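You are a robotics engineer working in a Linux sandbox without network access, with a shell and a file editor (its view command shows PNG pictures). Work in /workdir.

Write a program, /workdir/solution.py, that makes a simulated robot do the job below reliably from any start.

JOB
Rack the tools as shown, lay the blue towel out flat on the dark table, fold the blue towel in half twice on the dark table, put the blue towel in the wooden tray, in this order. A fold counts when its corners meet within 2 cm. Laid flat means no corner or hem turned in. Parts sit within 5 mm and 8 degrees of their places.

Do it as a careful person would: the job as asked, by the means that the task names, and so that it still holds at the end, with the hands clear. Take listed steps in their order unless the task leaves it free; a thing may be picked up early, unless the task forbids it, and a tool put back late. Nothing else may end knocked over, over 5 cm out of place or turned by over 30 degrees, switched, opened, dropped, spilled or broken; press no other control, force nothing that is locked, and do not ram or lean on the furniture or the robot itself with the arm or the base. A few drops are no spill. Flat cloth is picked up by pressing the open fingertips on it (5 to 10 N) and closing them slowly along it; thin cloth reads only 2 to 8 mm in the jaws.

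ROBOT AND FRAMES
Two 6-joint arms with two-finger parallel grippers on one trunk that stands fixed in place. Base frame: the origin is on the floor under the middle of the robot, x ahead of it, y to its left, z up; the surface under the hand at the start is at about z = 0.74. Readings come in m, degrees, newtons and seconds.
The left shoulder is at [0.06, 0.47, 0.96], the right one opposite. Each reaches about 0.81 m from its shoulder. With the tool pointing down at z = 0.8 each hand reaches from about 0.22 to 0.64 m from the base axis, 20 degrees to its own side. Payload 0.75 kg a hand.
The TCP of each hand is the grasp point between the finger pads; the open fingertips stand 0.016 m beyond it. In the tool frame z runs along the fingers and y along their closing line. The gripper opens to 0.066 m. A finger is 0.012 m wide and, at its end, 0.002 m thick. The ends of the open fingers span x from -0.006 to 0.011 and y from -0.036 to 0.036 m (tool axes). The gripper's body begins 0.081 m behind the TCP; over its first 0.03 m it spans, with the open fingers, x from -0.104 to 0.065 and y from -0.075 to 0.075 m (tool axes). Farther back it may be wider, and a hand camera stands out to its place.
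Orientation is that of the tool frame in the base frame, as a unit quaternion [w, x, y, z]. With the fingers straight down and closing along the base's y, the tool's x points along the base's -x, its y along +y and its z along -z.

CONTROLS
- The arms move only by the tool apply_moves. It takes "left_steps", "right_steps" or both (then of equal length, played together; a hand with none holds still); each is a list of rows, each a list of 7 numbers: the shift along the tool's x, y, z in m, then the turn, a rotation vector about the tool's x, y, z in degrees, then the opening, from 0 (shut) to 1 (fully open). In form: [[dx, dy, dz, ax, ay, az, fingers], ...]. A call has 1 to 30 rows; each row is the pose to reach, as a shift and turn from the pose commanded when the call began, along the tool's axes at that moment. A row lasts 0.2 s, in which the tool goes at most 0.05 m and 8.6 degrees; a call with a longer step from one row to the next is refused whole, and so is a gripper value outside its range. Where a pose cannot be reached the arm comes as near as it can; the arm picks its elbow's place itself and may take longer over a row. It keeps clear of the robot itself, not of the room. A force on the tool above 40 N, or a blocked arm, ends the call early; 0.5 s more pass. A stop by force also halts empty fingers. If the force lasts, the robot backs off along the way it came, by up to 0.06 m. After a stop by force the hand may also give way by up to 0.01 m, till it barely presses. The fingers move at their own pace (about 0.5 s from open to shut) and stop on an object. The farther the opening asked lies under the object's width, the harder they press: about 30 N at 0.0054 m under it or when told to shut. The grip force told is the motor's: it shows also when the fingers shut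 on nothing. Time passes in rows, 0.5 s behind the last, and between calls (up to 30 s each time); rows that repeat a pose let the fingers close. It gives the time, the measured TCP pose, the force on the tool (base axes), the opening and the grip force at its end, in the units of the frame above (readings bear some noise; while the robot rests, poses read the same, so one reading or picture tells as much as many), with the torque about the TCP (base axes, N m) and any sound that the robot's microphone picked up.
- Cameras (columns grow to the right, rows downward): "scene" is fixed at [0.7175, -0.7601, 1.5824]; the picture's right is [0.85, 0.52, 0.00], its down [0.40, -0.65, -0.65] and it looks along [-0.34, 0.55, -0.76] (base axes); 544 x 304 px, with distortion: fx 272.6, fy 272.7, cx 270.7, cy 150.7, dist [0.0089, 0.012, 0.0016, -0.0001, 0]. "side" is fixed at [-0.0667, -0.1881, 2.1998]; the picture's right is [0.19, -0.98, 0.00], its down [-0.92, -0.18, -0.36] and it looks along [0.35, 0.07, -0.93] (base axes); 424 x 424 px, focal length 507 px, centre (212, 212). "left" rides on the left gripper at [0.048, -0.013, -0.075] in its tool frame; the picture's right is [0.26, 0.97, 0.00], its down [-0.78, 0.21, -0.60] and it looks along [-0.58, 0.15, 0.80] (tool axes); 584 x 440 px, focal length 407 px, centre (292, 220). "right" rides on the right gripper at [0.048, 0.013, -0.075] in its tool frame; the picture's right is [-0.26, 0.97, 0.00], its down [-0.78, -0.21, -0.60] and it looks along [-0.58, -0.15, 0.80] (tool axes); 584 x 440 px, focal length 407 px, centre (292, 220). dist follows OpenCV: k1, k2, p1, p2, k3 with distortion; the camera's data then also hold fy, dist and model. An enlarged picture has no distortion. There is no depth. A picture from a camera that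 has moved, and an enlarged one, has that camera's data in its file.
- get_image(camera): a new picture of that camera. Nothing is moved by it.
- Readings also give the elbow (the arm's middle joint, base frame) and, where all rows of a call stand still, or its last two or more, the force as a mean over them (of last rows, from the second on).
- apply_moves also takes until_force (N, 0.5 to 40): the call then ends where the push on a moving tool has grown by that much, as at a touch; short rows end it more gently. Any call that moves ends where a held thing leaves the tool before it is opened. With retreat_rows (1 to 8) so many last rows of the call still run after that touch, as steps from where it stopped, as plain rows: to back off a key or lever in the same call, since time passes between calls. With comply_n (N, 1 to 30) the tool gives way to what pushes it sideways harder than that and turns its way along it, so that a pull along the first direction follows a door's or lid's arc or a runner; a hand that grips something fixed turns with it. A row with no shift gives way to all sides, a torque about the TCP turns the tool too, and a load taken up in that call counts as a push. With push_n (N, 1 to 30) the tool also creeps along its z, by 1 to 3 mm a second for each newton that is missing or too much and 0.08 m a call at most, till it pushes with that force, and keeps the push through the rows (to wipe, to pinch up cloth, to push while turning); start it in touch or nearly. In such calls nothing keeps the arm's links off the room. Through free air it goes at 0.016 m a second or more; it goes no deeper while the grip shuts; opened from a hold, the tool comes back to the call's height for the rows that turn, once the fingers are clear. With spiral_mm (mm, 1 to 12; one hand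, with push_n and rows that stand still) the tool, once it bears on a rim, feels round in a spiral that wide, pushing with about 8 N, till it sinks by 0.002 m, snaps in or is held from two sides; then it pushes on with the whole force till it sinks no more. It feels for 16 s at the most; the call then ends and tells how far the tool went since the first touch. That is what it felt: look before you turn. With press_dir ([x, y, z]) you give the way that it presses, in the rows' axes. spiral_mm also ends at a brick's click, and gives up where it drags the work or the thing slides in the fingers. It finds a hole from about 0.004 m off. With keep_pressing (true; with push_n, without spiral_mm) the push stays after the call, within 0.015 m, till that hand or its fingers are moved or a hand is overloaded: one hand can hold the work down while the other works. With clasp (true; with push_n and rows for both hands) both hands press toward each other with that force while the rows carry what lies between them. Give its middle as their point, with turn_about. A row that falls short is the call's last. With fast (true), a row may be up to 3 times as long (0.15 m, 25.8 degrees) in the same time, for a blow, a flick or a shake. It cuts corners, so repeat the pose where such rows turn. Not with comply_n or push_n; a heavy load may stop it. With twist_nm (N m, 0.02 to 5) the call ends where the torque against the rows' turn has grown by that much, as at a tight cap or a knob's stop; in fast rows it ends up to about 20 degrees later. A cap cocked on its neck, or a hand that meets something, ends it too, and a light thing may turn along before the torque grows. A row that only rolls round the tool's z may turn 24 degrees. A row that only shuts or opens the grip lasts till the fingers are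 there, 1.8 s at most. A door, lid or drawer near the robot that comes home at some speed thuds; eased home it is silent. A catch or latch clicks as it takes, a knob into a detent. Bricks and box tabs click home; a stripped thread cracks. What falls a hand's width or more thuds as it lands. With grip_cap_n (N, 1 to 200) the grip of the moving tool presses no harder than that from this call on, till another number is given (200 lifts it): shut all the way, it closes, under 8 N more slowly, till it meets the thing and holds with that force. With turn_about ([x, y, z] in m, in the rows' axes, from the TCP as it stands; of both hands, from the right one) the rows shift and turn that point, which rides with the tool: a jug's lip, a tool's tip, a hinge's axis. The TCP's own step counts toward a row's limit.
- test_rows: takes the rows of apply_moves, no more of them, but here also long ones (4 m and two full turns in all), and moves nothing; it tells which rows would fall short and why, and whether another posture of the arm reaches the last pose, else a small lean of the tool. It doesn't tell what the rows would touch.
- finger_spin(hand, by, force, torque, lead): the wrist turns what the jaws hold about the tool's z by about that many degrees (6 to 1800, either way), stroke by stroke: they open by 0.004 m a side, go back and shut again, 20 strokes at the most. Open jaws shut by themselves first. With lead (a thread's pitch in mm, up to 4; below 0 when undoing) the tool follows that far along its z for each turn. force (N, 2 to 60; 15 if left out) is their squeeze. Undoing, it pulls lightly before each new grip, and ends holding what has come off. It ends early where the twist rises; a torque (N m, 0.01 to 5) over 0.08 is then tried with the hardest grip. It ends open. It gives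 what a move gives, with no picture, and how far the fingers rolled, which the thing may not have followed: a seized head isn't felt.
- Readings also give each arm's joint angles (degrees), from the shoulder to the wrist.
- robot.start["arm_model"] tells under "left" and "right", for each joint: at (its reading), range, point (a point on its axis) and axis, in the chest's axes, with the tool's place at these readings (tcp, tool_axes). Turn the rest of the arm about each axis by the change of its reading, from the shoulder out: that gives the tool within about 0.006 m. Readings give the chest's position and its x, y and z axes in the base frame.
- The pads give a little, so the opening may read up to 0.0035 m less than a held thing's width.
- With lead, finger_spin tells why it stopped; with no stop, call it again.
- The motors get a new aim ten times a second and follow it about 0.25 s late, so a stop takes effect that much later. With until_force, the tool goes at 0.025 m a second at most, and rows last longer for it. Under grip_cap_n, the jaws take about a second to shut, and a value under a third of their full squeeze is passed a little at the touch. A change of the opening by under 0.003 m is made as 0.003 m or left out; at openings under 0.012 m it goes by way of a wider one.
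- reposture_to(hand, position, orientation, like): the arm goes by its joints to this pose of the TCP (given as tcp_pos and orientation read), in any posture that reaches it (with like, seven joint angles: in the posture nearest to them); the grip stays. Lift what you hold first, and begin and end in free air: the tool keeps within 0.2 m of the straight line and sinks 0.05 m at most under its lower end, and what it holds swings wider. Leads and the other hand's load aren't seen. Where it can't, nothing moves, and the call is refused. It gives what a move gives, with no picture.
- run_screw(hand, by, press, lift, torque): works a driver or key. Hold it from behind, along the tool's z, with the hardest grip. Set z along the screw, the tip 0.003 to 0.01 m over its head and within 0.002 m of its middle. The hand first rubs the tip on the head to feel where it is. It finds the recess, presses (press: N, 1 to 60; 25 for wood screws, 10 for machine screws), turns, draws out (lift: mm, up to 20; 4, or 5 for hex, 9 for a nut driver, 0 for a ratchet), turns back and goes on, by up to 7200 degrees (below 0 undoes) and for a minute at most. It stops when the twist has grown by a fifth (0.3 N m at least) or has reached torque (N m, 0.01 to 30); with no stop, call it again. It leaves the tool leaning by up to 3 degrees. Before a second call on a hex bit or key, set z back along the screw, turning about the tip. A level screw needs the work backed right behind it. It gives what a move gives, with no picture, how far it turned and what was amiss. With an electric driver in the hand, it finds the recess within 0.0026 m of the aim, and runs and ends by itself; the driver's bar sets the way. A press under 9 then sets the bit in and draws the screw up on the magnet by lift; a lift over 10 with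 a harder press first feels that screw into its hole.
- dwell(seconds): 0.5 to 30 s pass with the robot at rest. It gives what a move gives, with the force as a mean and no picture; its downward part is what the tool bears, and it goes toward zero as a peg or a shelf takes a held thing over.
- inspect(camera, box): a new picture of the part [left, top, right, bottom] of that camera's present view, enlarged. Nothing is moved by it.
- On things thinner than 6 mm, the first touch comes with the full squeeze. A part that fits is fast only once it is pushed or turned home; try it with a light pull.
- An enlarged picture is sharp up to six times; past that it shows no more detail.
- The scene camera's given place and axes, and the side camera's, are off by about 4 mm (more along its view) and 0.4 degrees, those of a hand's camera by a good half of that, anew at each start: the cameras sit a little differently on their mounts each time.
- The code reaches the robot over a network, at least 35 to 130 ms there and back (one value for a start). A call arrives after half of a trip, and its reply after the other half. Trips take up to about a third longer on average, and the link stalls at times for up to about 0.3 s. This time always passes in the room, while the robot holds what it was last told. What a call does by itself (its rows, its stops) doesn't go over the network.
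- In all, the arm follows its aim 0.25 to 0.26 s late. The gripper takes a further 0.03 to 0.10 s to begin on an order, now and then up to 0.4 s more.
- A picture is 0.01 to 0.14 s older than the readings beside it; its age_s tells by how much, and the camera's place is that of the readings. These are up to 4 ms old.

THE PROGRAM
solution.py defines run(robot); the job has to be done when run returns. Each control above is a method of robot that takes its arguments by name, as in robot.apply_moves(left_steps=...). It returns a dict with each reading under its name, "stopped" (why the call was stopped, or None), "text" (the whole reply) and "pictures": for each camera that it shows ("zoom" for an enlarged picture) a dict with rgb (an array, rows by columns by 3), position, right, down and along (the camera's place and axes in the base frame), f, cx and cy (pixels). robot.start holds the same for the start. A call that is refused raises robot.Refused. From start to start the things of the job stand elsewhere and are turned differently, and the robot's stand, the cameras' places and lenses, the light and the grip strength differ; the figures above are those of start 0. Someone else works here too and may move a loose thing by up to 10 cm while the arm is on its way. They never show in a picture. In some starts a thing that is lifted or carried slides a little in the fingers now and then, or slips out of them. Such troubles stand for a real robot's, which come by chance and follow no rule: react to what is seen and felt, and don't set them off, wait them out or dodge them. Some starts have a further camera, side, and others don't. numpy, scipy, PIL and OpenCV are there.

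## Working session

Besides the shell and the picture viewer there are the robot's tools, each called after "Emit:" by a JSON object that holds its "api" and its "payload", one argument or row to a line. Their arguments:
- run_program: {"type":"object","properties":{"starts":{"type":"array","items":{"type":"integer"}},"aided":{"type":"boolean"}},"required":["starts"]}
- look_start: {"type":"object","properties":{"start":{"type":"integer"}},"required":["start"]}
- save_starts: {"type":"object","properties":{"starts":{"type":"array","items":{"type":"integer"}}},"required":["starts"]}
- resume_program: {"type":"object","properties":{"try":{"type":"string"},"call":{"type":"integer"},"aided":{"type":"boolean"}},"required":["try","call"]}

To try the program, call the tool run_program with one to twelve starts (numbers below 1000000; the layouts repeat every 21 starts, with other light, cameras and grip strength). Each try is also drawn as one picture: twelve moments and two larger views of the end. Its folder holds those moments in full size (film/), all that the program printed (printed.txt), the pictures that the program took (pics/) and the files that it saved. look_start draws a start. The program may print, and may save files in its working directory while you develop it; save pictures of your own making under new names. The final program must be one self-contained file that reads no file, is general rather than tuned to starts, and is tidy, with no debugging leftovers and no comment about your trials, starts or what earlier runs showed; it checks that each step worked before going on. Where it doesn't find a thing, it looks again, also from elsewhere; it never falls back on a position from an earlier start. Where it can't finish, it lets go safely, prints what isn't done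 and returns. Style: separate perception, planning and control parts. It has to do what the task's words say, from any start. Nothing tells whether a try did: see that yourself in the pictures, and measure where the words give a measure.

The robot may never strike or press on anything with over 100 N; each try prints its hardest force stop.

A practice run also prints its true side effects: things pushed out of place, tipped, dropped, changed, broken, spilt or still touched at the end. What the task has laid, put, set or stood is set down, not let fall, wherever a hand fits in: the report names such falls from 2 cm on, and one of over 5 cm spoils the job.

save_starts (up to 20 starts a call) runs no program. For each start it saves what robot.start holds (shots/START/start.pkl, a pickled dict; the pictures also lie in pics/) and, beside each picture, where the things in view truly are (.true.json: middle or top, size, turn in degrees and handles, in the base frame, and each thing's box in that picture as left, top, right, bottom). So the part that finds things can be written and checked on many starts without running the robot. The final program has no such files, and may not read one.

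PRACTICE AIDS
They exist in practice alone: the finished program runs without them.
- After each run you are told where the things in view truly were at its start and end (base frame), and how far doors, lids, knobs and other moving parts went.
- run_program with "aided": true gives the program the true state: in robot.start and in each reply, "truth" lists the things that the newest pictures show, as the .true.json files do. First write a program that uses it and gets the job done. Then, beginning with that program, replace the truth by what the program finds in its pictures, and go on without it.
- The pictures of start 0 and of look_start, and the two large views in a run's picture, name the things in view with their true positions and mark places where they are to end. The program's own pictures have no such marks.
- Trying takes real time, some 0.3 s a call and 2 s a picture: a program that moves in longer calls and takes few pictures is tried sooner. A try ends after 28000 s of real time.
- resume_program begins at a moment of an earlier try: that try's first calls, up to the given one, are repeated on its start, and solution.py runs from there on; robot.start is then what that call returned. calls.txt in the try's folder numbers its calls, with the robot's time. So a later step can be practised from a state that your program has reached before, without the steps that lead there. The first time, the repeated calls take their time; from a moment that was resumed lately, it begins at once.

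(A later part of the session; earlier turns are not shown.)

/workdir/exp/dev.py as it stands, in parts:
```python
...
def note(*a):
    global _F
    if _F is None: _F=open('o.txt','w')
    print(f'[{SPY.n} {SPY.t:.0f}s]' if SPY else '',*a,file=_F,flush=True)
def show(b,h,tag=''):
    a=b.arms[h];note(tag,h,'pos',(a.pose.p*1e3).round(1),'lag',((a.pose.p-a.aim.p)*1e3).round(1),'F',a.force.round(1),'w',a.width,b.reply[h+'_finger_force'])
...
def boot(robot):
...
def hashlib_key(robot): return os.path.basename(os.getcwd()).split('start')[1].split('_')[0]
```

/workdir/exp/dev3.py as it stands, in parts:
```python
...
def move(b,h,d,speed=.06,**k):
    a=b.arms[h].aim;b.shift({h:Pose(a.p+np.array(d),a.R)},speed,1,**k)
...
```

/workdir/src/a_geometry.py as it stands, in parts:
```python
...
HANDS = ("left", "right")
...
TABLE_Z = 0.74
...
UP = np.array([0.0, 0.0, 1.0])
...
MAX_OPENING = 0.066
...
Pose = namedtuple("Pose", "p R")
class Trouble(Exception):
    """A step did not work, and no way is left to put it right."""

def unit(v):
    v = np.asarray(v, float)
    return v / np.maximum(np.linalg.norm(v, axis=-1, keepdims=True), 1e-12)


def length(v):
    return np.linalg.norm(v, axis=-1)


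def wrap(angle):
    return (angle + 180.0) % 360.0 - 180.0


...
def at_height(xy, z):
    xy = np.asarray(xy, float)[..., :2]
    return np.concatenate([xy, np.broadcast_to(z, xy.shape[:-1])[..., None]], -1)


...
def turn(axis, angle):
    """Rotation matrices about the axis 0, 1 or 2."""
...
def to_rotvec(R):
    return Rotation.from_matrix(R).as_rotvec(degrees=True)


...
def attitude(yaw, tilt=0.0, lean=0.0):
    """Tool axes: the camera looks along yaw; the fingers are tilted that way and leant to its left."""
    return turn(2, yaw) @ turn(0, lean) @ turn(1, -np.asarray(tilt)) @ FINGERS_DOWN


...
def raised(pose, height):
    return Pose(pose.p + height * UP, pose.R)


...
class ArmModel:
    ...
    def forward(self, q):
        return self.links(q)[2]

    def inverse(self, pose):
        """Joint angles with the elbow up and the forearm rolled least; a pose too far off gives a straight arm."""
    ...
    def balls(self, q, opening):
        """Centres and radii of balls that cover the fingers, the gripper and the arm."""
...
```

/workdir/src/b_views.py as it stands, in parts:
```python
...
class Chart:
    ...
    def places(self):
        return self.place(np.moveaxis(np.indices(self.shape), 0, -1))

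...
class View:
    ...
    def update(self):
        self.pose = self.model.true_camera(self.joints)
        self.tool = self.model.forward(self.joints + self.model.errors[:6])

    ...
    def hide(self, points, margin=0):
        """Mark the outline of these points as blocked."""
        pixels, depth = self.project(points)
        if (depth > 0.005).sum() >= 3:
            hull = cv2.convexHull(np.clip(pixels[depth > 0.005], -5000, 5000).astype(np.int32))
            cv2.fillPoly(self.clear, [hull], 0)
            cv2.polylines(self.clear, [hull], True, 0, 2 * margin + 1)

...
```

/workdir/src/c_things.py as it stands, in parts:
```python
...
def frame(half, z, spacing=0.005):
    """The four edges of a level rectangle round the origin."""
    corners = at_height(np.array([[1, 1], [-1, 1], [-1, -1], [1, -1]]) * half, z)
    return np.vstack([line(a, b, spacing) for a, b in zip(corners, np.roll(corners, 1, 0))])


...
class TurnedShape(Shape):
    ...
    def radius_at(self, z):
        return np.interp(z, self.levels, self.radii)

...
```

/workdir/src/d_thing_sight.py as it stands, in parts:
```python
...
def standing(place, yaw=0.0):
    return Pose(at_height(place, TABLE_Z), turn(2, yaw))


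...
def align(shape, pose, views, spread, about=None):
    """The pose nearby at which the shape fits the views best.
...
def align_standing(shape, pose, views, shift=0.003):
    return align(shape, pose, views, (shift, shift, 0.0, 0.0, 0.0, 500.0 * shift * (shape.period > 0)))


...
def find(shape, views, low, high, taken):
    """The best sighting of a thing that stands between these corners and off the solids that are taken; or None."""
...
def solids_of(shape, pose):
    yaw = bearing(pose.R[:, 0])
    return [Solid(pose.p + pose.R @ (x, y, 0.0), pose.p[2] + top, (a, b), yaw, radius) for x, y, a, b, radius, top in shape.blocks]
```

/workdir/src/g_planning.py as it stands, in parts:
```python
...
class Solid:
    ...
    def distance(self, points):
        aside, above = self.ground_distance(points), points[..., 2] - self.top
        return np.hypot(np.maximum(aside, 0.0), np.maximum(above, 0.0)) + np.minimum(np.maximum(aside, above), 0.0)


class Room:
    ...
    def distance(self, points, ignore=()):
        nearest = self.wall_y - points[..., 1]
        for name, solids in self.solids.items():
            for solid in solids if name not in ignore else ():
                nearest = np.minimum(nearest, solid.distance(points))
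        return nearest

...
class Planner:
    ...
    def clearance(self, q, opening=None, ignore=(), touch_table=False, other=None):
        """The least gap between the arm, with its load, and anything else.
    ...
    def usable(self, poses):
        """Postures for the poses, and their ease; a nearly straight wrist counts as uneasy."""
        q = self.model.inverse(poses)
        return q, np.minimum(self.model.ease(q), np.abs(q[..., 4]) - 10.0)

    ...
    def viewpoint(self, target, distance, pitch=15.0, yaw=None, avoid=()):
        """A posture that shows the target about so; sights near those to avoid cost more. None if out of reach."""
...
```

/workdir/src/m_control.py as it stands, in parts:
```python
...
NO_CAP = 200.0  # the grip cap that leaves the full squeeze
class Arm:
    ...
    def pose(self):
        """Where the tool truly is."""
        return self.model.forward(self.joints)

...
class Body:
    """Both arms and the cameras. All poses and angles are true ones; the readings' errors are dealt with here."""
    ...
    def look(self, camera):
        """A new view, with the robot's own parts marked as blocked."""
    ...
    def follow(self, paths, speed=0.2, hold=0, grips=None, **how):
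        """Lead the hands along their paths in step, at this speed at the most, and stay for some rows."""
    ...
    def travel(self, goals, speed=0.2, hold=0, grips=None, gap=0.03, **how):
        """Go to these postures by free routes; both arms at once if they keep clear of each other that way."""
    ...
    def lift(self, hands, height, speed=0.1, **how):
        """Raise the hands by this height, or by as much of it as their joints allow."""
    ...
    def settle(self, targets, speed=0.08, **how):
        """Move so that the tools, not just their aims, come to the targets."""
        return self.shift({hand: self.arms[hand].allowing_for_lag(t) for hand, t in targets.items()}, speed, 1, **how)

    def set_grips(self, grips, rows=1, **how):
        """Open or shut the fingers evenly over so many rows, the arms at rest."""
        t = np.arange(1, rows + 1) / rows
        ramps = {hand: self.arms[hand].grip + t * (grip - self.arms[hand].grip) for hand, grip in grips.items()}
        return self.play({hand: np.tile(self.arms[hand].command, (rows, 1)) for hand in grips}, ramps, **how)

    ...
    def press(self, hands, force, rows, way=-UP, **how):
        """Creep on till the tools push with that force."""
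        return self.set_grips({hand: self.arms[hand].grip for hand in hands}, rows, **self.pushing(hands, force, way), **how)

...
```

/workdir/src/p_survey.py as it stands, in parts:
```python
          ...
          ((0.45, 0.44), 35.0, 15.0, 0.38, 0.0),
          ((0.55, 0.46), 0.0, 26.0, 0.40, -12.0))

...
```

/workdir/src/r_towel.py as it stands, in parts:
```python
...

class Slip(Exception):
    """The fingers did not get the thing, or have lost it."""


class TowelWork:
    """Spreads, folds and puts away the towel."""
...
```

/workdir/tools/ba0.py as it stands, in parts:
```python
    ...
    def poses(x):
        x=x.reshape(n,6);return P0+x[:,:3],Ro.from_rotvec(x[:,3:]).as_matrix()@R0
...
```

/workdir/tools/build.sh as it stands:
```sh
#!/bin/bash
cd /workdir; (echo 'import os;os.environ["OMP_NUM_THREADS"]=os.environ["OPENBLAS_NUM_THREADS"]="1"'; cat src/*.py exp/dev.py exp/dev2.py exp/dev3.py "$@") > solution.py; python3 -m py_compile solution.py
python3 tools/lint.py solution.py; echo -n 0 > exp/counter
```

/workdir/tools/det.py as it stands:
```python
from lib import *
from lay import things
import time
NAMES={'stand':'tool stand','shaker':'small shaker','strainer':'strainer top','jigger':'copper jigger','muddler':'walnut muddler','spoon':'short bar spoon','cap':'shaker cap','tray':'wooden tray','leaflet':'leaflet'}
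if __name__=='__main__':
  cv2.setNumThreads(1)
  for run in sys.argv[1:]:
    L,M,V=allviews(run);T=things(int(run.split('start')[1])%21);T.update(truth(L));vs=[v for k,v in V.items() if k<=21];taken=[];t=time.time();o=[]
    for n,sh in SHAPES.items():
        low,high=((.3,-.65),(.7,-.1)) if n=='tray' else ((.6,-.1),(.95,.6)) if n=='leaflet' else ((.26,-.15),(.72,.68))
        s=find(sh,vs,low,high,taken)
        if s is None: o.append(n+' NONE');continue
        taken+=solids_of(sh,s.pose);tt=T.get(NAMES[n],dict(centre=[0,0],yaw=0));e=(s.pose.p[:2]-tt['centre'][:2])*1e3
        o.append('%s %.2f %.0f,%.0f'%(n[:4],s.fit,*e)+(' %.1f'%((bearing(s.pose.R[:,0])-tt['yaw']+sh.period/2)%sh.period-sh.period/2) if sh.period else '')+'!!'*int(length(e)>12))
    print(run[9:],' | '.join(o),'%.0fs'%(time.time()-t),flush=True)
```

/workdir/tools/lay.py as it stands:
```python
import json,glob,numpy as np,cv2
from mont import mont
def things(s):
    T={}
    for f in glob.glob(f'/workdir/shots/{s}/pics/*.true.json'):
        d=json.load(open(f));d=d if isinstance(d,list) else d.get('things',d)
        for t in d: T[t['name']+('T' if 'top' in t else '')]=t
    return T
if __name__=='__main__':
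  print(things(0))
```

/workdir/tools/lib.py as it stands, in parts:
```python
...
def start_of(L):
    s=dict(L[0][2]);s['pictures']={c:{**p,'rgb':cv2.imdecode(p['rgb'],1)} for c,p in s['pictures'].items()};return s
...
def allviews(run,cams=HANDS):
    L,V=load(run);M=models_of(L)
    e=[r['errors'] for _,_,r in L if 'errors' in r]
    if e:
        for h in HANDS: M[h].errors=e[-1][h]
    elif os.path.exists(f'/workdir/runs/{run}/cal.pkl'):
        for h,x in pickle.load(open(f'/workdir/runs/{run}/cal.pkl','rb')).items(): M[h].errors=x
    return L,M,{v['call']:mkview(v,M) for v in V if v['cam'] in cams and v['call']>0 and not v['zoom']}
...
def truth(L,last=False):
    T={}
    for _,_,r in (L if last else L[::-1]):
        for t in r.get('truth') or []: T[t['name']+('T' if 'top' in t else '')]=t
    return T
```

```bash
cd /workdir && cat > src/i_rack_plan.py <<'E'
# ======================================================================================
# Planning: taking and placing the tools
# ======================================================================================

# How a part is held: its pivot (own frame) lies on the tool's z, so far beyond the TCP. It may turn about the free axis.
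# It ends on its support, with its origin so high over that one's, after going down by the depth from where it first fits in.
Part = namedtuple("Part", "pivot beyond width free_axis support height depth clicks")
PARTS = {  # in the leaflet's order
    "shaker": Part((0.0, 0.0, 0.093), 0.0, 0.060, 2, "stand", HOLE_FLOOR, STAND_TOP - HOLE_FLOOR, False),
    "strainer": Part((0.0, 0.0, 0.0425), 0.009, 0.031, 2, "shaker", 0.089, 0.009, True),
    "cap": Part((0.0, 0.0, 0.0135), 0.009, 0.035, 2, "strainer", 0.034, 0.014, True),
    "jigger": Part((0.0, 0.0, 0.069), 0.0, 0.043, 2, "stand", HOLE_FLOOR, STAND_TOP - HOLE_FLOOR, False),
    "muddler": Part((0.0, 0.0, 0.137), 0.0, 0.025, 2, "stand", HOLE_FLOOR, STAND_TOP - HOLE_FLOOR, False),
    "spoon": Part((-0.005, 0.0, SHAFT_Z), 0.011, SHAFT_WIDTH, 0, "stand", FORK_SADDLE - REST_TOP, FORK_TOP - FORK_SADDLE, False),
}
STACK = ("stand", "shaker", "strainer", "cap")
HOVER = 0.045

Move = namedtuple("Move", "hand held pick_spin place_spin cost")


def within(outer, inner):
    """A pose given in the frame of another, in the base frame."""
    return Pose(outer.p + outer.R @ inner.p, outer.R @ inner.R)


def relative(outer, pose):
    return Pose((pose.p - outer.p) @ outer.R, outer.R.T @ pose.R)


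def seat_of(name, poses):
    """Where the part is to end, given where its support is."""
    part = PARTS[name]
    support = poses[part.support]
    place = HOLES[name][:2] if name in HOLES else (0.0, FORK_Y if name == "spoon" else 0.0)
    return within(support, Pose(at_height(place, part.height), np.eye(3)))


def opening_for(name, spare):
    return min(PARTS[name].width + 2 * spare, MAX_OPENING)


def tool_for(name, pose, held, spin):
    """The tool pose at which the part, held so, has this pose but for the spin about its free axis."""
    part = PARTS[name]
    R = pose.R @ turn(part.free_axis, spin) @ held.R.T
    return Pose(pose.p + pose.R @ part.pivot - R @ (held.p + held.R @ part.pivot), R)


def ways_to_hold(name):
    """Poses that the part may have in the tool frame, each with a cost."""
    part = PARTS[name]
    for tilt, flip in product(np.arange(-48.0, 49.0, 6.0), (0.0,) if part.free_axis == 2 else (0.0, 180.0)):
        R = attitude(flip, tilt).T
        yield Pose(part.beyond * UP - R @ part.pivot, R), abs(tilt) / 20


def best_spin(planner, name, pose, held, spare, rise, ignore):
    """The spin at which the hand has most room and ease at the pose and up to so high over it, and its cost."""
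    spins = np.arange(-180.0, 180.0, 7.5) if PARTS[name].free_axis == 2 else np.arange(-24.0, 25.0, 4.0)
    tools = tool_for(name, pose, held, spins)
    q, ease = planner.usable(Pose(tools.p + np.linspace(0.0, rise, 3)[:, None, None] * UP, np.broadcast_to(tools.R, (3,) + tools.R.shape)))
    gap = planner.clearance(q, opening_for(name, spare), ignore, touch_table=True, other=False).min(0)
    ease = ease.min(0)
    cost = (np.maximum(0.02 - gap, 0.0) / 0.008) ** 2 + 0.15 * np.maximum(12.0 - ease, 0.0) + np.abs(q[0, :, 5]) / 200
    cost += np.abs(spins) / 10 * (PARTS[name].free_axis != 2) + np.where((gap < 0.002) | (ease < 0.0), np.inf, 0.0)
    return spins[np.argmin(cost)], cost.min()


def below(name):
    """The part and what it is stacked on: the hand comes close to these by design."""
    return STACK[1:STACK.index(name) + 1] if name in STACK else (name,)


def placing_spin(planner, name, seat, held):
    return best_spin(planner, name, seat, held, 0.004, PARTS[name].depth + 0.02, below(name))


def plan_move(planners, name, start, seat):
    """The best way for one hand to bring the part from its start to the seat; None if there is none."""
    moves = []
    for (hand, planner), (held, cost) in product(planners.items(), ways_to_hold(name)):
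        place_spin, placing = placing_spin(planner, name, seat, held)
        if np.isfinite(placing):
            pick_spin, picking = best_spin(planner, name, start, held, 0.010, HOVER, below(name))
            moves.append(Move(hand, held, pick_spin, place_spin, cost + placing + picking))
    return min((move for move in moves if np.isfinite(move.cost)), key=lambda move: move.cost, default=None)


E
cat > tools/pl.py <<'E'
from det import *
from fake import *
L,M,V=allviews('033_start2')
class R: start=start_of(L)
LEAF={0:(.742,.242,-87),1:(.824,.369,-101),2:(.844,.204,-90),3:(.829,.329,-91),4:(.851,.39,-84),5:(.831,.361,-87),6:(.804,.252,-88),7:(.857,.196,-96),8:(.83,.352,-81),9:(.843,.16,-97),10:(.829,.253,-87),11:(.831,.234,-82)}
for s in range(21):
    T=things(s);T.update(things(s+21) if s<19 else {});b=Body(R);t=T['dark tableT'];b.room.wall_y=t['top'][1]+.74
    P={n:standing(T[k]['centre'],T[k]['yaw']) for n,k in NAMES.items() if k in T}
    if s in LEAF: P['leaflet']=standing(LEAF[s][:2],LEAF[s][2])
    for n,p in P.items(): b.room.solids[n]=solids_of(SHAPES[n],p)
    o=[]
    for n in PARTS:
        seat=seat_of(n,P);m=plan_move(b.planners,n,P[n],seat)
        if m:
            pl=b.planners[m.hand];q=[pl.model.inverse(tool_for(n,p,m.held,sp)) for p,sp in((P[n],m.pick_spin),(seat,m.place_spin))]
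            o.append('%s%s t%.0f q6 %.0f,%.0f g%.0f c%.1f'%(n[:2],'*'*(m.hand=='right'),np.degrees(np.arcsin(-m.held.R[0,2])),q[0][5],q[1][5],1e3*pl.clearance(q[1],opening_for(n,.004),below(n),True,False),m.cost)+(' lean %d,%d'%(m.pick_spin,m.place_spin) if n=='spoon' else ''))
        else: o.append(n+' NONE')
        P[n]=seat;b.room.solids[n]=solids_of(SHAPES[n],seat)
    print(s,' | '.join(o),'wall %.2f %.2f'%(b.room.wall_y,max(t['centre'][1] for t in T.values() if 'centre' in t)))
E
cd tools; time python3 pl.py
```

```text
0 sh t-0 q6 1,3 g38 c0.0 | st t-0 q6 2,3 g80 c0.0 | ca t36 q6 -8,-13 g84 c2.6 | ji t6 q6 1,-46 g15 c0.9 | mu t-0 q6 -2,-3 g52 c0.0 | sp t-6 q6 -39,104 g7 c3.8 lean 0,0 wall 0.64 0.39
1 sh t6 q6 0,-3 g38 c0.3 | st t6 q6 -0,-3 g75 c0.3 | ca t6 q6 4,-3 g77 c0.3 | ji t24 q6 -4,80 g17 c1.8 | mu t18 q6 -5,2 g50 c0.9 | sp t-0 q6 -53,-70 g8 c3.3 lean 0,4 wall 0.74 0.56
2 sh t6 q6 1,1 g47 c0.3 | st t18 q6 -4,1 g82 c0.9 | ca t12 q6 -110,1 g88 c1.2 | ji t12 q6 2,68 g21 c0.9 | mu t12 q6 2,-1 g51 c0.6 | sp t-0 q6 -51,-91 g8 c3.4 lean 0,4 wall 0.64 0.46
3 sh t-0 q6 3,3 g51 c0.0 | st t-0 q6 4,3 g88 c0.0 | ca t30 q6 -50,8 g92 c2.0 | ji t-12 q6 -2,63 g17 c1.1 | mu t6 q6 2,-3 g51 c0.3 | sp t-6 q6 -49,70 g7 c4.2 lean 0,0 wall 0.74 0.50
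4 sh t-0 q6 3,-3 g51 c0.0 | st t-0 q6 -0,-3 g86 c0.0 | ca t6 q6 0,-3 g91 c0.4 | ji t-12 q6 -1,63 g17 c1.1 | mu t-0 q6 -1,-2 g51 c0.0 | sp t-0 q6 -56,75 g8 c3.5 lean 0,4 wall 0.79 0.56
5 sh t-0 q6 -3,1 g40 c0.0 | st t-0 q6 1,1 g82 c0.0 | ca t-0 q6 6,1 g87 c0.0 | ji t6 q6 3,79 g17 c0.9 | mu t12 q6 1,-1 g51 c0.6 | sp t-0 q6 -75,-74 g8 c3.4 lean 0,4 wall 0.74 0.58
6 sh t-0 q6 -1,-3 g31 c0.0 | st t-0 q6 -4,-3 g80 c0.0 | ca t-0 q6 16,-3 g84 c0.1 | ji t-12 q6 1,-30 g17 c0.9 | mu t6 q6 1,-1 g53 c0.3 | sp t-0 q6 -56,-27 g8 c3.1 lean 0,4 wall 0.74 0.48
7 sh t12 q6 1,0 g32 c0.6 | st t18 q6 0,1 g80 c0.9 | ca t18 q6 -128,1 g84 c1.6 | ji t6 q6 -3,-22 g15 c0.7 | mu t-0 q6 4,-2 g53 c0.0 | sp t-12 q6 -38,122 g6 c5.2 lean 0,0 wall 0.74 0.51
8 sh t-0 q6 -3,2 g36 c0.0 | st t-0 q6 -1,2 g51 c0.0 | ca t36 q6 5,6 g85 c2.5 | ji t6 q6 4,26 g17 c0.6 | mu t-0 q6 2,-1 g53 c0.0 | sp t-0 q6 131,45 g8 c3.6 lean 0,4 wall 0.74 0.45
9 sh t12 q6 1,3 g44 c0.6 | st t12 q6 72,3 g82 c1.0 | ca t12 q6 -5,3 g86 c0.6 | ji t18 q6 -3,65 g16 c1.6 | mu t18 q6 -1,-0 g50 c0.9 | sp t-0 q6 -34,-81 g8 c3.2 lean 0,4 wall 0.64 0.42
10 sh t-0 q6 -1,-1 g38 c0.3 | st t6 q6 2,-1 g72 c0.3 | ca t12 q6 -2,-1 g66 c0.6 | ji t18 q6 50,77 g16 c2.0 | mu t18 q6 5,4 g50 c0.9 | sp t-0 q6 -67,-68 g8 c3.3 lean 0,4 wall 0.74 0.45
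11 sh t12 q6 -110,4 g38 c1.2 | st t18 q6 -5,5 g80 c1.1 | ca t18 q6 -0,5 g84 c0.9 | ji t30 q6 -106,75 g12 c3.7 | mu t30 q6 -64,-0 g51 c1.8 | sp t-0 q6 -26,-63 g8 c3.1 lean 0,4 wall 0.64 0.41
12 sh t18 q6 5,-7 g25 c1.0 | st t18 q6 1,3 g52 c0.9 | ca t18 q6 107,3 g56 c1.4 | ji t36 q6 143,74 g12 c5.2 | mu t36 q6 42,-4 g52 c2.0 | sp t-0 q6 -37,-64 g7 c4.1 lean 0,8 wall 0.64 0.40
13 sh t6 q6 -0,3 g30 c0.3 | st t6 q6 1,3 g79 c0.3 | ca t6 q6 -3,3 g83 c0.4 | jigger NONE | mu t42 q6 -108,0 g23 c2.6 | sp t6 q6 -59,-12 g6 c6.1 lean 0,16 wall 0.64 0.47
14 sh t-0 q6 2,3 g41 c0.0 | st t-0 q6 -3,3 g83 c0.0 | ca t-0 q6 4,3 g88 c0.0 | ji t6 q6 4,-54 g15 c0.9 | mu t6 q6 -3,-4 g52 c0.3 | sp t-6 q6 -54,98 g7 c4.8 lean 0,0 wall 0.84 0.55
15 sh t-0 q6 2,-3 g38 c0.0 | st t12 q6 78,-4 g80 c1.0 | ca t-0 q6 1,-3 g86 c0.0 | ji t6 q6 2,84 g17 c0.9 | mu t6 q6 3,3 g51 c0.3 | sp t-0 q6 -51,-69 g8 c3.3 lean 0,4 wall 0.74 0.57
16 sh t6 q6 2,1 g41 c0.3 | st t6 q6 4,1 g81 c0.3 | ca t6 q6 4,1 g86 c0.4 | ji t18 q6 21,71 g16 c1.7 | mu t36 q6 1,-4 g51 c2.2 | sp t-0 q6 -30,-74 g8 c3.2 lean 0,4 wall 0.64 0.45
17 sh t-0 q6 -3,3 g38 c0.0 | st t-0 q6 0,3 g82 c0.3 | ca t-0 q6 4,3 g87 c0.3 | ji t6 q6 -4,-45 g15 c0.9 | mu t-0 q6 0,-3 g52 c0.0 | sp t-6 q6 -46,105 g7 c4.4 lean 0,0 wall 0.74 0.53
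18 sh t-0 q6 -1,-1 g38 c0.0 | st t-0 q6 2,-1 g81 c0.0 | ca t-18 q6 64,-1 g88 c1.2 | ji t6 q6 -3,88 g17 c0.9 | mu t-0 q6 -2,-2 g51 c0.0 | sp t-0 q6 -44,-65 g8 c3.2 lean 0,4 wall 0.74 0.54
19 sh t-0 q6 3,-3 g32 c0.0 | st t-0 q6 -23,-3 g48 c0.3 | ca t36 q6 -4,-9 g52 c2.8 | ji t18 q6 0,81 g16 c1.9 | mu t18 q6 3,1 g51 c0.9 | sp t-0 q6 -61,-62 g8 c3.3 lean 0,4 wall 0.64 0.46
20 sh t6 q6 1,-1 g35 c0.3 | st t6 q6 -2,-1 g79 c0.3 | ca t6 q6 2,-1 g84 c0.6 | ji t6 q6 1,-6 g17 c0.5 | mu t-0 q6 -2,-3 g56 c0.0 | sp t-0 q6 116,15 g8 c3.3 lean 0,4 wall 0.74 0.54
real	1m13.687s
user	1m13.108s
sys	0m0.087s
```

```bash
cd /workdir/tools && python3 - <<'E'
from det import *
L,M,V=allviews('033_start2')
class R: start=start_of(L)
for s in (13,12):
    T=things(s);T.update(things(s+21));b=Body(R)
    P={n:standing(T[k]['centre'],T[k]['yaw']) for n,k in NAMES.items() if k in T};print({n:p.p[:2] for n,p in P.items()},T['tool stand']['yaw'])
    for n in ('shaker','strainer','cap'): P[n]=seat_of(n,P)
    for n,p in P.items(): b.room.solids[n]=solids_of(SHAPES[n],p)
    n='jigger';seat=seat_of(n,P);print(seat.p,length(seat.p[:2]-[.06,.47]))
    for held,c in ways_to_hold(n):
        print('%.0f'%np.degrees(np.arcsin(-held.R[0,2])),*['%.0f:%.1f'%x for x in (placing_spin(b.planners['left'],n,seat,held),best_spin(b.planners['left'],n,P[n],held,.01,HOVER,below(n)))],end=' | ')
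    print()
E
```

```text
{'stand': array([0.585, 0.113]), 'shaker': array([0.444, 0.364]), 'strainer': array([0.427, 0.067]), 'jigger': array([0.41 , 0.472]), 'muddler': array([0.423, 0.222]), 'spoon': array([0.327, 0.176]), 'cap': array([0.57 , 0.382]), 'tray': array([ 0.385, -0.442])} -58.0
[0.6015 0.1092 0.746 ] 0.6507304484752712
-48 -180:inf -150:0.0 | -42 -180:inf -150:0.0 | -36 -180:inf -150:0.0 | -30 -180:inf -150:0.0 | -24 -180:inf -150:0.0 | -18 -180:inf -150:0.0 | -12 -180:inf -150:0.0 | -6 -180:inf -150:0.0 | -0 -180:inf -150:0.0 | 6 -180:inf -150:0.0 | 12 -180:inf -150:0.0 | 18 -180:inf -128:0.3 | 24 -180:inf 172:0.4 | 30 -180:inf 165:0.6 | 36 -180:inf 150:0.6 | 42 -180:inf -82:0.7 | 48 -180:inf -150:0.0 | 
{'stand': array([0.633, 0.193]), 'shaker': array([0.433, 0.079]), 'strainer': array([0.494, 0.377]), 'jigger': array([0.314, 0.399]), 'muddler': array([0.54 , 0.244]), 'spoon': array([0.295, 0.178]), 'cap': array([0.402, 0.358]), 'tray': array([ 0.378, -0.454])} -93.0
[0.6444 0.1804 0.746 ] 0.6521857464525297
-48 -60:3.5 15:0.0 | -42 -60:3.5 15:0.0 | -36 -60:3.7 15:0.0 | -30 -68:4.5 15:0.0 | -24 -75:6.9 15:0.0 | -18 -180:inf 15:0.0 | -12 -180:inf 15:0.0 | -6 -180:inf 15:0.0 | -0 -180:inf 15:0.0 | 6 -180:inf 15:0.0 | 12 -180:inf 38:0.2 | 18 -180:inf 52:0.4 | 24 105:5.1 52:0.5 | 30 112:3.2 68:0.7 | 36 120:2.7 75:0.7 | 42 120:2.7 0:0.6 | 48 120:2.8 -8:0.5 | 
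```

```bash
cd /workdir/tools && sed -i 's/np.arange(-48.0, 49.0, 6.0)/np.arange(-36.0, 79.0, 6.0)/' ../src/i_rack_plan.py && python3 - <<'E'
from det import *
L,M,V=allviews('033_start2')
class R: start=start_of(L)
for s in (13,):
    T=things(s);T.update(things(s+21));b=Body(R)
    P={n:standing(T[k]['centre'],T[k]['yaw']) for n,k in NAMES.items() if k in T}
    for n in ('shaker','strainer','cap'): P[n]=seat_of(n,P)
    for n,p in P.items(): b.room.solids[n]=solids_of(SHAPES[n],p)
    n='jigger';seat=seat_of(n,P)
    for h in HANDS:
      pl=b.planners[h]
      for held,c in ways_to_hold(n):
        sp=np.arange(-180,180,2.5);t=tool_for(n,seat,held,sp);q,e=pl.usable(t);e=np.minimum(e,pl.usable(raised(t,.046))[1]);g=pl.clearance(q,.051,[n],True,False);g[e<0]=-1;i=np.argmax(g)
        if g[i]>-1: print(h,'%.0f'%np.degrees(np.arctan2(-held.R[0,2],-held.R[2,2])),sp[i],'gap %.0f'%(g[i]*1e3),'ease %.0f'%e[i],q[i].round(),'pick %.0f:%.1f'%best_spin(pl,n,P[n],held,.01,HOVER,below(n)))
print(M['left'].upper,M['left'].fore,M['left'].wrist,M['left'].crook)
E
```

```text
left -36 -100.0 gap 0 ease 2 [  43.   65.   35.  -35.   67. -104.] pick -150:0.0
left -30 -105.0 gap -4 ease 1 [  41.   64.   35.  -28.   67. -114.] pick -150:0.0
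left -24 -177.5 gap -6 ease 9 [ 31.  58.  47.  12.  55. 150.] pick -150:0.0
left -18 -165.0 gap -3 ease 2 [ 33.  62.  36.   4.  64. 169.] pick -150:0.0
left 18 27.5 gap -7 ease 3 [34. 62. 37. -1. 64.  4.] pick -128:0.3
left 24 65.0 gap -10 ease 1 [ 39.  63.  35. -19.  66.  51.] pick 172:0.4
left 30 75.0 gap -4 ease 1 [ 41.  64.  35. -28.  67.  66.] pick 165:0.6
left 36 80.0 gap -1 ease 2 [ 43.  65.  35. -35.  67.  76.] pick 150:0.6
left 42 82.5 gap -0 ease 1 [ 45.  66.  36. -43.  67.  83.] pick -82:0.7
left 48 82.5 gap -1 ease 2 [ 46.  65.  40. -51.  65.  89.] pick -150:0.0
left 54 82.5 gap -0 ease 1 [ 47.  66.  43. -58.  65.  96.] pick -150:0.0
left 60 82.5 gap 1 ease 0 [ 48.  67.  45. -66.  65. 101.] pick -150:0.0
left 66 80.0 gap 0 ease 0 [ 49.  66.  50. -75.  64. 108.] pick -128:0.0
left 72 55.0 gap -17 ease 3 [ 45.  55.  79.  67. -43. -45.] pick -180:0.0
left 78 62.5 gap -11 ease 1 [ 47.  60.  72.  72. -54. -46.] pick -120:0.2
0.3058041366626683 0.29999458328443196 0.19982594926585484 11.232092390287484
```

```bash
cd /workdir/tools && python3 - <<'E'
from det import *
L,M,V=allviews('033_start2')
class R: start=start_of(L)
s=13
T=things(s);T.update(things(s+21));b=Body(R)
P={n:standing(T[k]['centre'],T[k]['yaw']) for n,k in NAMES.items() if k in T}
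for n in ('shaker','strainer','cap'): P[n]=seat_of(n,P)
for n,p in P.items(): b.room.solids[n]=solids_of(SHAPES[n],p)
n='jigger';seat=seat_of(n,P);pl=b.planners['left']
for beyond,pz in ((0,.069),(.008,.069)):
  PARTS[n]=PARTS[n]._replace(beyond=beyond,pivot=(0,0,pz))
  for held,c in ways_to_hold(n):
    sp=np.arange(-180,180,2.5);t=tool_for(n,seat,held,sp);q,e=pl.usable(t);e=np.minimum(e,pl.usable(raised(t,.046))[1]);g=pl.clearance(q,.051,[n],True,False);g[e<-1]=-1;i=np.argmax(g)
    if g[i]>-.002:
        ce,r=pl.model.balls(q[i],.051);d=b.room.distance(ce,[n])-r;k=np.argsort(d)[:2];tl=pl.model.forward(q[i])
        print(beyond,'%.0f'%np.degrees(np.arctan2(-held.R[0,2],-held.R[2,2])),sp[i],'gap %.0f'%(g[i]*1e3),'ease %.0f'%e[i],q[i].round(),[((ce[j]-tl.p)@tl.R).round(3).tolist()+[round(float(d[j]),3)] for j in k])
E
```

```text
0 -36 -100.0 gap 0 ease 2 [  43.   65.   35.  -35.   67. -104.] [[0.02, -0.035, -0.04, 0.0], [-0.012, -0.036, -0.04, 0.001]]
0 -18 -162.5 gap -0 ease -0 [ 33.  62.  36.   3.  64. 172.] [[-0.08, 0.0, -0.113, -0.0], [-0.012, -0.012, -0.096, 0.001]]
0 36 80.0 gap -1 ease 2 [ 43.  65.  35. -35.  67.  76.] [[-0.012, 0.036, -0.04, -0.001], [0.013, 0.032, -0.018, 0.003]]
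0 42 82.5 gap -0 ease 1 [ 45.  66.  36. -43.  67.  83.] [[-0.012, 0.035, -0.04, -0.0], [-0.008, 0.032, -0.018, 0.003]]
0 48 85.0 gap 1 ease -1 [ 46.  68.  35. -50.  69.  89.] [[-0.012, 0.035, -0.04, 0.001], [-0.008, 0.031, -0.018, 0.004]]
0 54 82.5 gap -0 ease 1 [ 47.  66.  43. -58.  65.  96.] [[-0.012, 0.036, -0.04, -0.0], [-0.008, 0.032, -0.018, 0.003]]
0 60 82.5 gap 1 ease 0 [ 48.  67.  45. -66.  65. 101.] [[-0.012, 0.035, -0.04, 0.001], [-0.008, 0.031, -0.018, 0.003]]
0 66 80.0 gap 0 ease 0 [ 49.  66.  50. -75.  64. 108.] [[-0.012, 0.035, -0.04, 0.0], [-0.008, 0.032, -0.018, 0.003]]
0.008 -36 -100.0 gap 3 ease 3 [  44.   64.   37.  -35.   67. -104.] [[-0.012, -0.036, -0.04, 0.003], [0.013, -0.032, -0.018, 0.003]]
0.008 -30 -105.0 gap -1 ease 3 [  42.   63.   36.  -28.   67. -114.] [[-0.012, -0.035, -0.04, -0.001], [-0.008, -0.032, -0.018, 0.001]]
0.008 -24 -180.0 gap -2 ease 10 [ 30.  57.  47.  13.  56. 147.] [[-0.012, 0.012, -0.096, -0.002], [-0.012, -0.012, -0.096, -0.002]]
0.008 -18 -162.5 gap 5 ease 0 [ 33.  60.  38.   3.  64. 172.] [[-0.08, -0.0, -0.113, 0.005], [-0.012, -0.012, -0.096, 0.005]]
0.008 30 75.0 gap 1 ease 3 [ 42.  63.  36. -28.  67.  66.] [[0.02, 0.036, -0.04, 0.001], [-0.012, 0.036, -0.04, 0.001]]
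0.008 36 80.0 gap 1 ease 3 [ 44.  64.  37. -35.  67.  76.] [[-0.012, 0.036, -0.04, 0.001], [-0.008, 0.032, -0.018, 0.003]]
0.008 42 85.0 gap 4 ease -0 [ 45.  67.  33. -42.  71.  84.] [[-0.008, 0.032, -0.018, 0.004], [-0.012, 0.035, -0.04, 0.004]]
0.008 48 85.0 gap 4 ease 0 [ 47.  67.  37. -50.  69.  90.] [[-0.008, 0.032, -0.018, 0.004], [-0.012, 0.035, -0.04, 0.006]]
0.008 54 85.0 gap 5 ease 0 [ 48.  67.  40. -57.  69.  95.] [[-0.008, 0.031, -0.018, 0.005], [-0.012, 0.036, -0.04, 0.006]]
0.008 60 82.5 gap 4 ease 1 [ 49.  66.  46. -66.  66. 102.] [[-0.008, 0.032, -0.018, 0.004], [-0.012, 0.036, -0.04, 0.005]]
0.008 66 82.5 gap 5 ease -0 [ 50.  67.  47. -73.  67. 107.] [[-0.008, 0.032, -0.018, 0.005], [-0.012, 0.036, -0.04, 0.006]]
```

```bash
cd /workdir && sed -i 's/np.arange(-36.0, 79.0, 6.0)/np.arange(-24.0, 55.0, 6.0)/' src/i_rack_plan.py && python3 - <<'E'
p='src/p_survey.py';s=open(p).read()
s=s.replace("((0.55, 0.46), 0.0, 26.0, 0.40, -12.0))","((0.55, 0.46), 0.0, 26.0, 0.40, -12.0),\n          ((0.38, 0.50), -15.0, 10.0, 0.42, 0.0),\n          ((0.38, 0.48), -85.0, 10.0, 0.42, 0.0))")
s+='''# Where on the table each thing is sought at first, as two corners, and the least fit by which it counts as seen.
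TOOL_AREA = ((0.27, -0.15), (0.72, 0.66))
AREAS = dict(dict.fromkeys(SHAPES, TOOL_AREA), leaflet=((0.60, -0.20), (0.95, 0.60)), tray=((0.30, -0.65), (0.72, -0.05)))
LEAST_FIT = dict(dict.fromkeys(SHAPES, 0.5), stand=0.7, strainer=0.42)


class Things:
    """Where the rigid things are, as last seen; the room's solids follow."""

    def __init__(self, body):
        self.body, self.poses = body, {}

    def put(self, name, pose):
        self.poses[name] = pose
        self.body.room.solids[name] = solids_of(SHAPES[name], pose)

    def forget(self, name):
        self.poses.pop(name, None)
        self.body.room.solids.pop(name, None)

    def view_of(self, target, distance, pitch=15.0, avoid=(), hands=HANDS):
        """A view from the nearer hand that can take it, or None."""
        for hand in sorted(hands, key=lambda hand: length(target - self.body.models[hand].shoulder)):
            goal = self.body.planners[hand].viewpoint(target, distance, pitch, avoid=avoid)
            if goal is not None:
                self.body.travel({hand: goal}, hold=2, grips={hand: MAX_OPENING})
                return self.body.look(hand)
        return None

    def seek(self, name, views, area):
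        """Whether the views show the thing standing in that area; if so, its pose is noted."""
        taken = [solid for other, solids in self.body.room.solids.items() if other != name for solid in solids]
        found = find(SHAPES[name], views, *area, taken)
        note('seek', name, found and (round(found.fit, 2), found.pose.p))  #DEV
        if found is None or found.fit < LEAST_FIT[name]:
            return False
        self.put(name, found.pose)
        return True

    def search(self, names, views):
        """Find these things in the views, and look for the missing ones from further places. Returns those not found."""
        missing = [name for name in names if not self.seek(name, views, AREAS[name])]
        for pitch, along, out in product((25.0, 8.0), (0.75, 0.5, 0.25), (0.15, 0.7)):
            if not missing:
                break
            low, high = np.array(AREAS[missing[0]])
            view = self.view_of(at_height(low + (out, along) * (high - low), TABLE_Z), 0.36, pitch)
            views = views + [view] * (view is not None)
            missing = [name for name in missing if not (view and any(self.seek(name, some, AREAS[name]) for some in ([view], views)))]
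        return missing


'''
open(p,'w').write(s)
p='src/r_towel.py';s=open(p).read()
s=s.replace('''class Slip(Exception):
    """The fingers did not get the thing, or have lost it."""


''','');open(p,'w').write(s)
p='src/a_geometry.py';s=open(p).read()
s=s.replace('''def unit(v):''','''class Slip(Exception):
    """The fingers did not get the thing, or have lost it; another try may help."""


def unit(v):''');open(p,'w').write(s)
E
cat > src/q_rack.py <<'E'
# ======================================================================================
# Control: racking the tools
# ======================================================================================

class Racking:
    """Brings the parts to their seats one by one."""

    def __init__(self, body, things):
        self.body, self.arms, self.planners = body, body.arms, body.planners
        self.things, self.poses = things, things.poses
        self.racked = []

    def holds(self, hand, name):
        return abs(self.arms[hand].width - PARTS[name].width) < 0.005

    def hover(self, hand, tool, height, opening, name):
        goal = self.body.models[hand].inverse(raised(tool, height))
        self.body.travel({hand: goal}, hold=2, grips={hand: opening}, gap=0.02)

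    def sight(self, name, view, shift):
        """Note the standing thing's place afresh from this view."""
        found = align_standing(SHAPES[name], self.poses[name], [view], shift)
        note('sight', name, round(found.fit, 2), (found.pose.p - self.poses[name].p) * 1e3)  #DEV
        if found.fit < LEAST_FIT[name]:
            raise Slip
        self.things.put(name, found.pose)

    def pick(self, name, move):
        """Take the part from where it stands, and lift it."""
        hand, part, opening = move.hand, PARTS[name], opening_for(name, 0.010)

        def grasp():
            return tool_for(name, self.poses[name], move.held, move.pick_spin)

        self.hover(hand, grasp(), HOVER + 0.01, opening, name)
        self.sight(name, self.body.look(hand), 0.004)
        self.body.settle({hand: raised(grasp(), 0.028)})
        self.sight(name, self.body.look(hand), 0.002)
        for height in (0.022, 0.010, 0.0):
            self.body.settle({hand: raised(grasp(), height)})
            miss(self.body, hand, raised(grasp(), height))  #DEV
        self.body.set_grips({hand: part.width + 0.002}, grip_cap_n=NO_CAP)
        self.body.set_grips({hand: 0.0})
        show(self.body, hand, 'gripped')  #DEV
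        if not self.holds(hand, name):
            raise Slip
        held = relative(self.arms[hand].pose, self.poses[name])
        self.things.forget(name)
        self.body.lift([hand], HOVER + 0.015)
        return Pose(held.p + [0.0, -(held.p + held.R @ part.pivot)[1], 0.0], held.R)

    def in_hand(self, name, hand, held, view):
        """How the part lies in the fingers now."""
        if not self.holds(hand, name):
            raise Slip
        grip = within(view.tool, Pose(held.p + held.R @ PARTS[name].pivot, np.eye(3)))
        found = align(SHAPES[name], within(view.tool, held), [view], (0.0015, 0.0005, 0.0015, 1.0, 2.0, 1.0), grip)
        now = relative(view.tool, found.pose)
        note('held %.2f' % found.fit, (now.p + now.R @ PARTS[name].pivot - held.p - held.R @ PARTS[name].pivot) * 1e3, to_rotvec(now.R @ held.R.T).round(1), told(self.body, name, found.pose))  #DEV
        return now if found.fit > 0.4 and name != "spoon" else held

    def follow_stand(self, view, covering):
        """Note the stand's place afresh, with what is in it; covering has the poses of further parts in the way."""
        for name, pose in [(name, self.poses[name]) for name in self.racked] + list(covering.items()):
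            view.hide(pose.p + SHAPES[name].edges[:, :3] @ pose.R.T, 3)
        before = self.poses["stand"]
        found = align_standing(SHAPES["stand"], before, [view], 0.002)
        note('stand %.2f' % found.fit, (found.pose.p - before.p) * 1e3, told(self.body, 'stand', found.pose))  #DEV
        if found.fit > LEAST_FIT["stand"]:
            for name in ["stand"] + self.racked:
                self.things.put(name, within(found.pose, relative(before, self.poses[name])))

    def place(self, name, hand, held):
        """Bring the held part over its seat, and down into it."""
        part, arm, planner = PARTS[name], self.arms[hand], self.planners[hand]
        planner.load = load_of(name, held)
        spin, cost = placing_spin(planner, name, seat_of(name, self.poses), held)

        def over(height):
            return raised(tool_for(name, seat_of(name, self.poses), held, spin), part.depth + height)

        self.hover(hand, over(0.0), 0.035, 0.0, name)
        planner.load = np.zeros((0, 4))
        for height in (0.014, 0.005):
            view = self.body.look(hand)
            held = self.in_hand(name, hand, held, view)
            self.follow_stand(view, {name: within(view.tool, held)})
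            self.body.settle({hand: over(height)})
            miss(self.body, hand, over(height))  #DEV
        self.body.settle({hand: over(0.002)})
        miss(self.body, hand, over(0.002))  #DEV
        self.body.look(hand); note('above', told(self.body, name, within(arm.pose, held)))  #DEV
        for force in (5.0, 5.0) + (15.0, 25.0) * part.clicks:
            self.body.press([hand], force, 6)
            miss(self.body, hand, over(-part.depth))  #DEV
        self.body.look(hand); note('in', told(self.body, name, within(arm.pose, held)))  #DEV
        self.body.set_grips({hand: opening_for(name, 0.004)})
        self.body.lift([hand], HOVER + 0.01, hold=2)

    def check(self, name, hand):
        seat = seat_of(name, self.poses)
        view = self.body.look(hand)
        found = align_standing(SHAPES[name], seat, [view], 0.002)
        note('check %.2f' % found.fit, (found.pose.p - seat.p) * 1e3, told(self.body, name, found.pose), 'SEAT', seated(self.body, name))  #DEV
        self.things.put(name, found.pose)
        self.racked.append(name)
        self.follow_stand(view, {})

    def rack(self, name):
        move = plan_move(self.planners, name, self.poses[name], seat_of(name, self.poses))
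        if move is None:
            raise Trouble("the %s cannot be brought to its place" % name)
        note('== RACK', name, move.hand, move.pick_spin, move.place_spin, round(move.cost, 1))  #DEV
        held = self.pick(name, move)
        held = self.in_hand(name, move.hand, held, self.body.look(move.hand))
        self.place(name, move.hand, held)
        self.check(name, move.hand)


E
python3 - <<'E'
p='/workdir/src/i_rack_plan.py';s=open(p).read()
s=s.replace('''def ways_to_hold(''','''def load_of(name, held):
    """Balls in the tool frame that cover the held part."""
    shape = SHAPES[name]
    if PARTS[name].free_axis == 2:
        balls = np.array([(0.0, 0.0, z, shape.radius_at(z) + 0.003) for z in np.linspace(0.008, shape.height - 0.008, 6)])
    else:
        balls = np.array([(x, 0.0, SHAFT_Z, 0.012) for x in np.linspace(-0.085, 0.085, 9)])
    return np.column_stack([held.p + balls[:, :3] @ held.R.T, balls[:, 3]])


def ways_to_hold(''');open(p,'w').write(s)
p='/workdir/src/q_rack.py';s=open(p).read()
s=s.replace('''        planner.load = load_of(name, held)
        spin, cost = placing_spin(planner, name, seat_of(name, self.poses), held)
''','''        spin, cost = placing_spin(planner, name, seat_of(name, self.poses), held)
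        planner.load = load_of(name, held)
''');open(p,'w').write(s)
E
cat >> exp/dev3.py <<'E'
NAMES={'stand':'tool stand','shaker':'small shaker','strainer':'strainer top','jigger':'copper jigger','muddler':'walnut muddler','spoon':'short bar spoon','cap':'shaker cap','tray':'wooden tray','leaflet':'leaflet'}
def miss(b,h,t):
    a=b.arms[h];note('  miss',((a.pose.p-t.p)*1e3).round(1),to_rotvec(a.pose.R@t.R.T).round(1),'lag',(a.joints-a.command).round(2),'F',a.force.round(0))
def told(b,name,pose):
    t=b.robot.truth.get(NAMES[name])
    if not t: return ''
    mid=pose.p+pose.R@(UP*(SHAFT_Z-.001 if name=='spoon' else t['size'][2]/2 if name=='stand' else SHAPES[name].height/2))
    return 'est-true %s tilt %.1f/%s'%(((mid-t['centre'])*1e3).round(1),np.degrees(np.arccos(min(pose.R[2,2],1))),t.get('tilt'))
def seated(b,name):
    T=b.robot.truth;t=T.get(NAMES[name]);s=T.get('tool stand')
    if not(t and s): return ''
    d=(np.array(t['centre'])-s['centre'])@turn(2,s['yaw']);w=HOLES['shaker'][:2] if name in STACK else HOLES[name][:2] if name in HOLES else (0,FORK_Y)
    return '%s foot %.3f tilt %s%s'%(((d[:2]-w)*1e3).round(1),t['foot_top_z'][0],t.get('tilt'),' yaw %.0f'%wrap(t['yaw']-s['yaw']) if name=='spoon' else '')
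def true_wall(b):
    import sys;sys.path.insert(0,'/workdir/tools');from lay import things
    b.room.wall_y=things(int(hashlib_key(None))%21)['dark tableT']['top'][1]+.74
E
cat > exp/r1.py <<'E'
SURVEY_ALWAYS=True;TMAX=330
def main(robot):
    b,views=boot(robot);true_wall(b);X=Things(b);note('missing',X.search(list(SHAPES),views));K=Racking(b,X)
    for n in PARTS:
        try: K.rack(n)
        except (Slip,Trouble) as e: note('FAIL',n,repr(e),traceback.format_exc().split('\n')[-4:-3]);b.look('left');b.look('scene');break
E
tools/build.sh exp/r1.py
```

```text
(no output)
```

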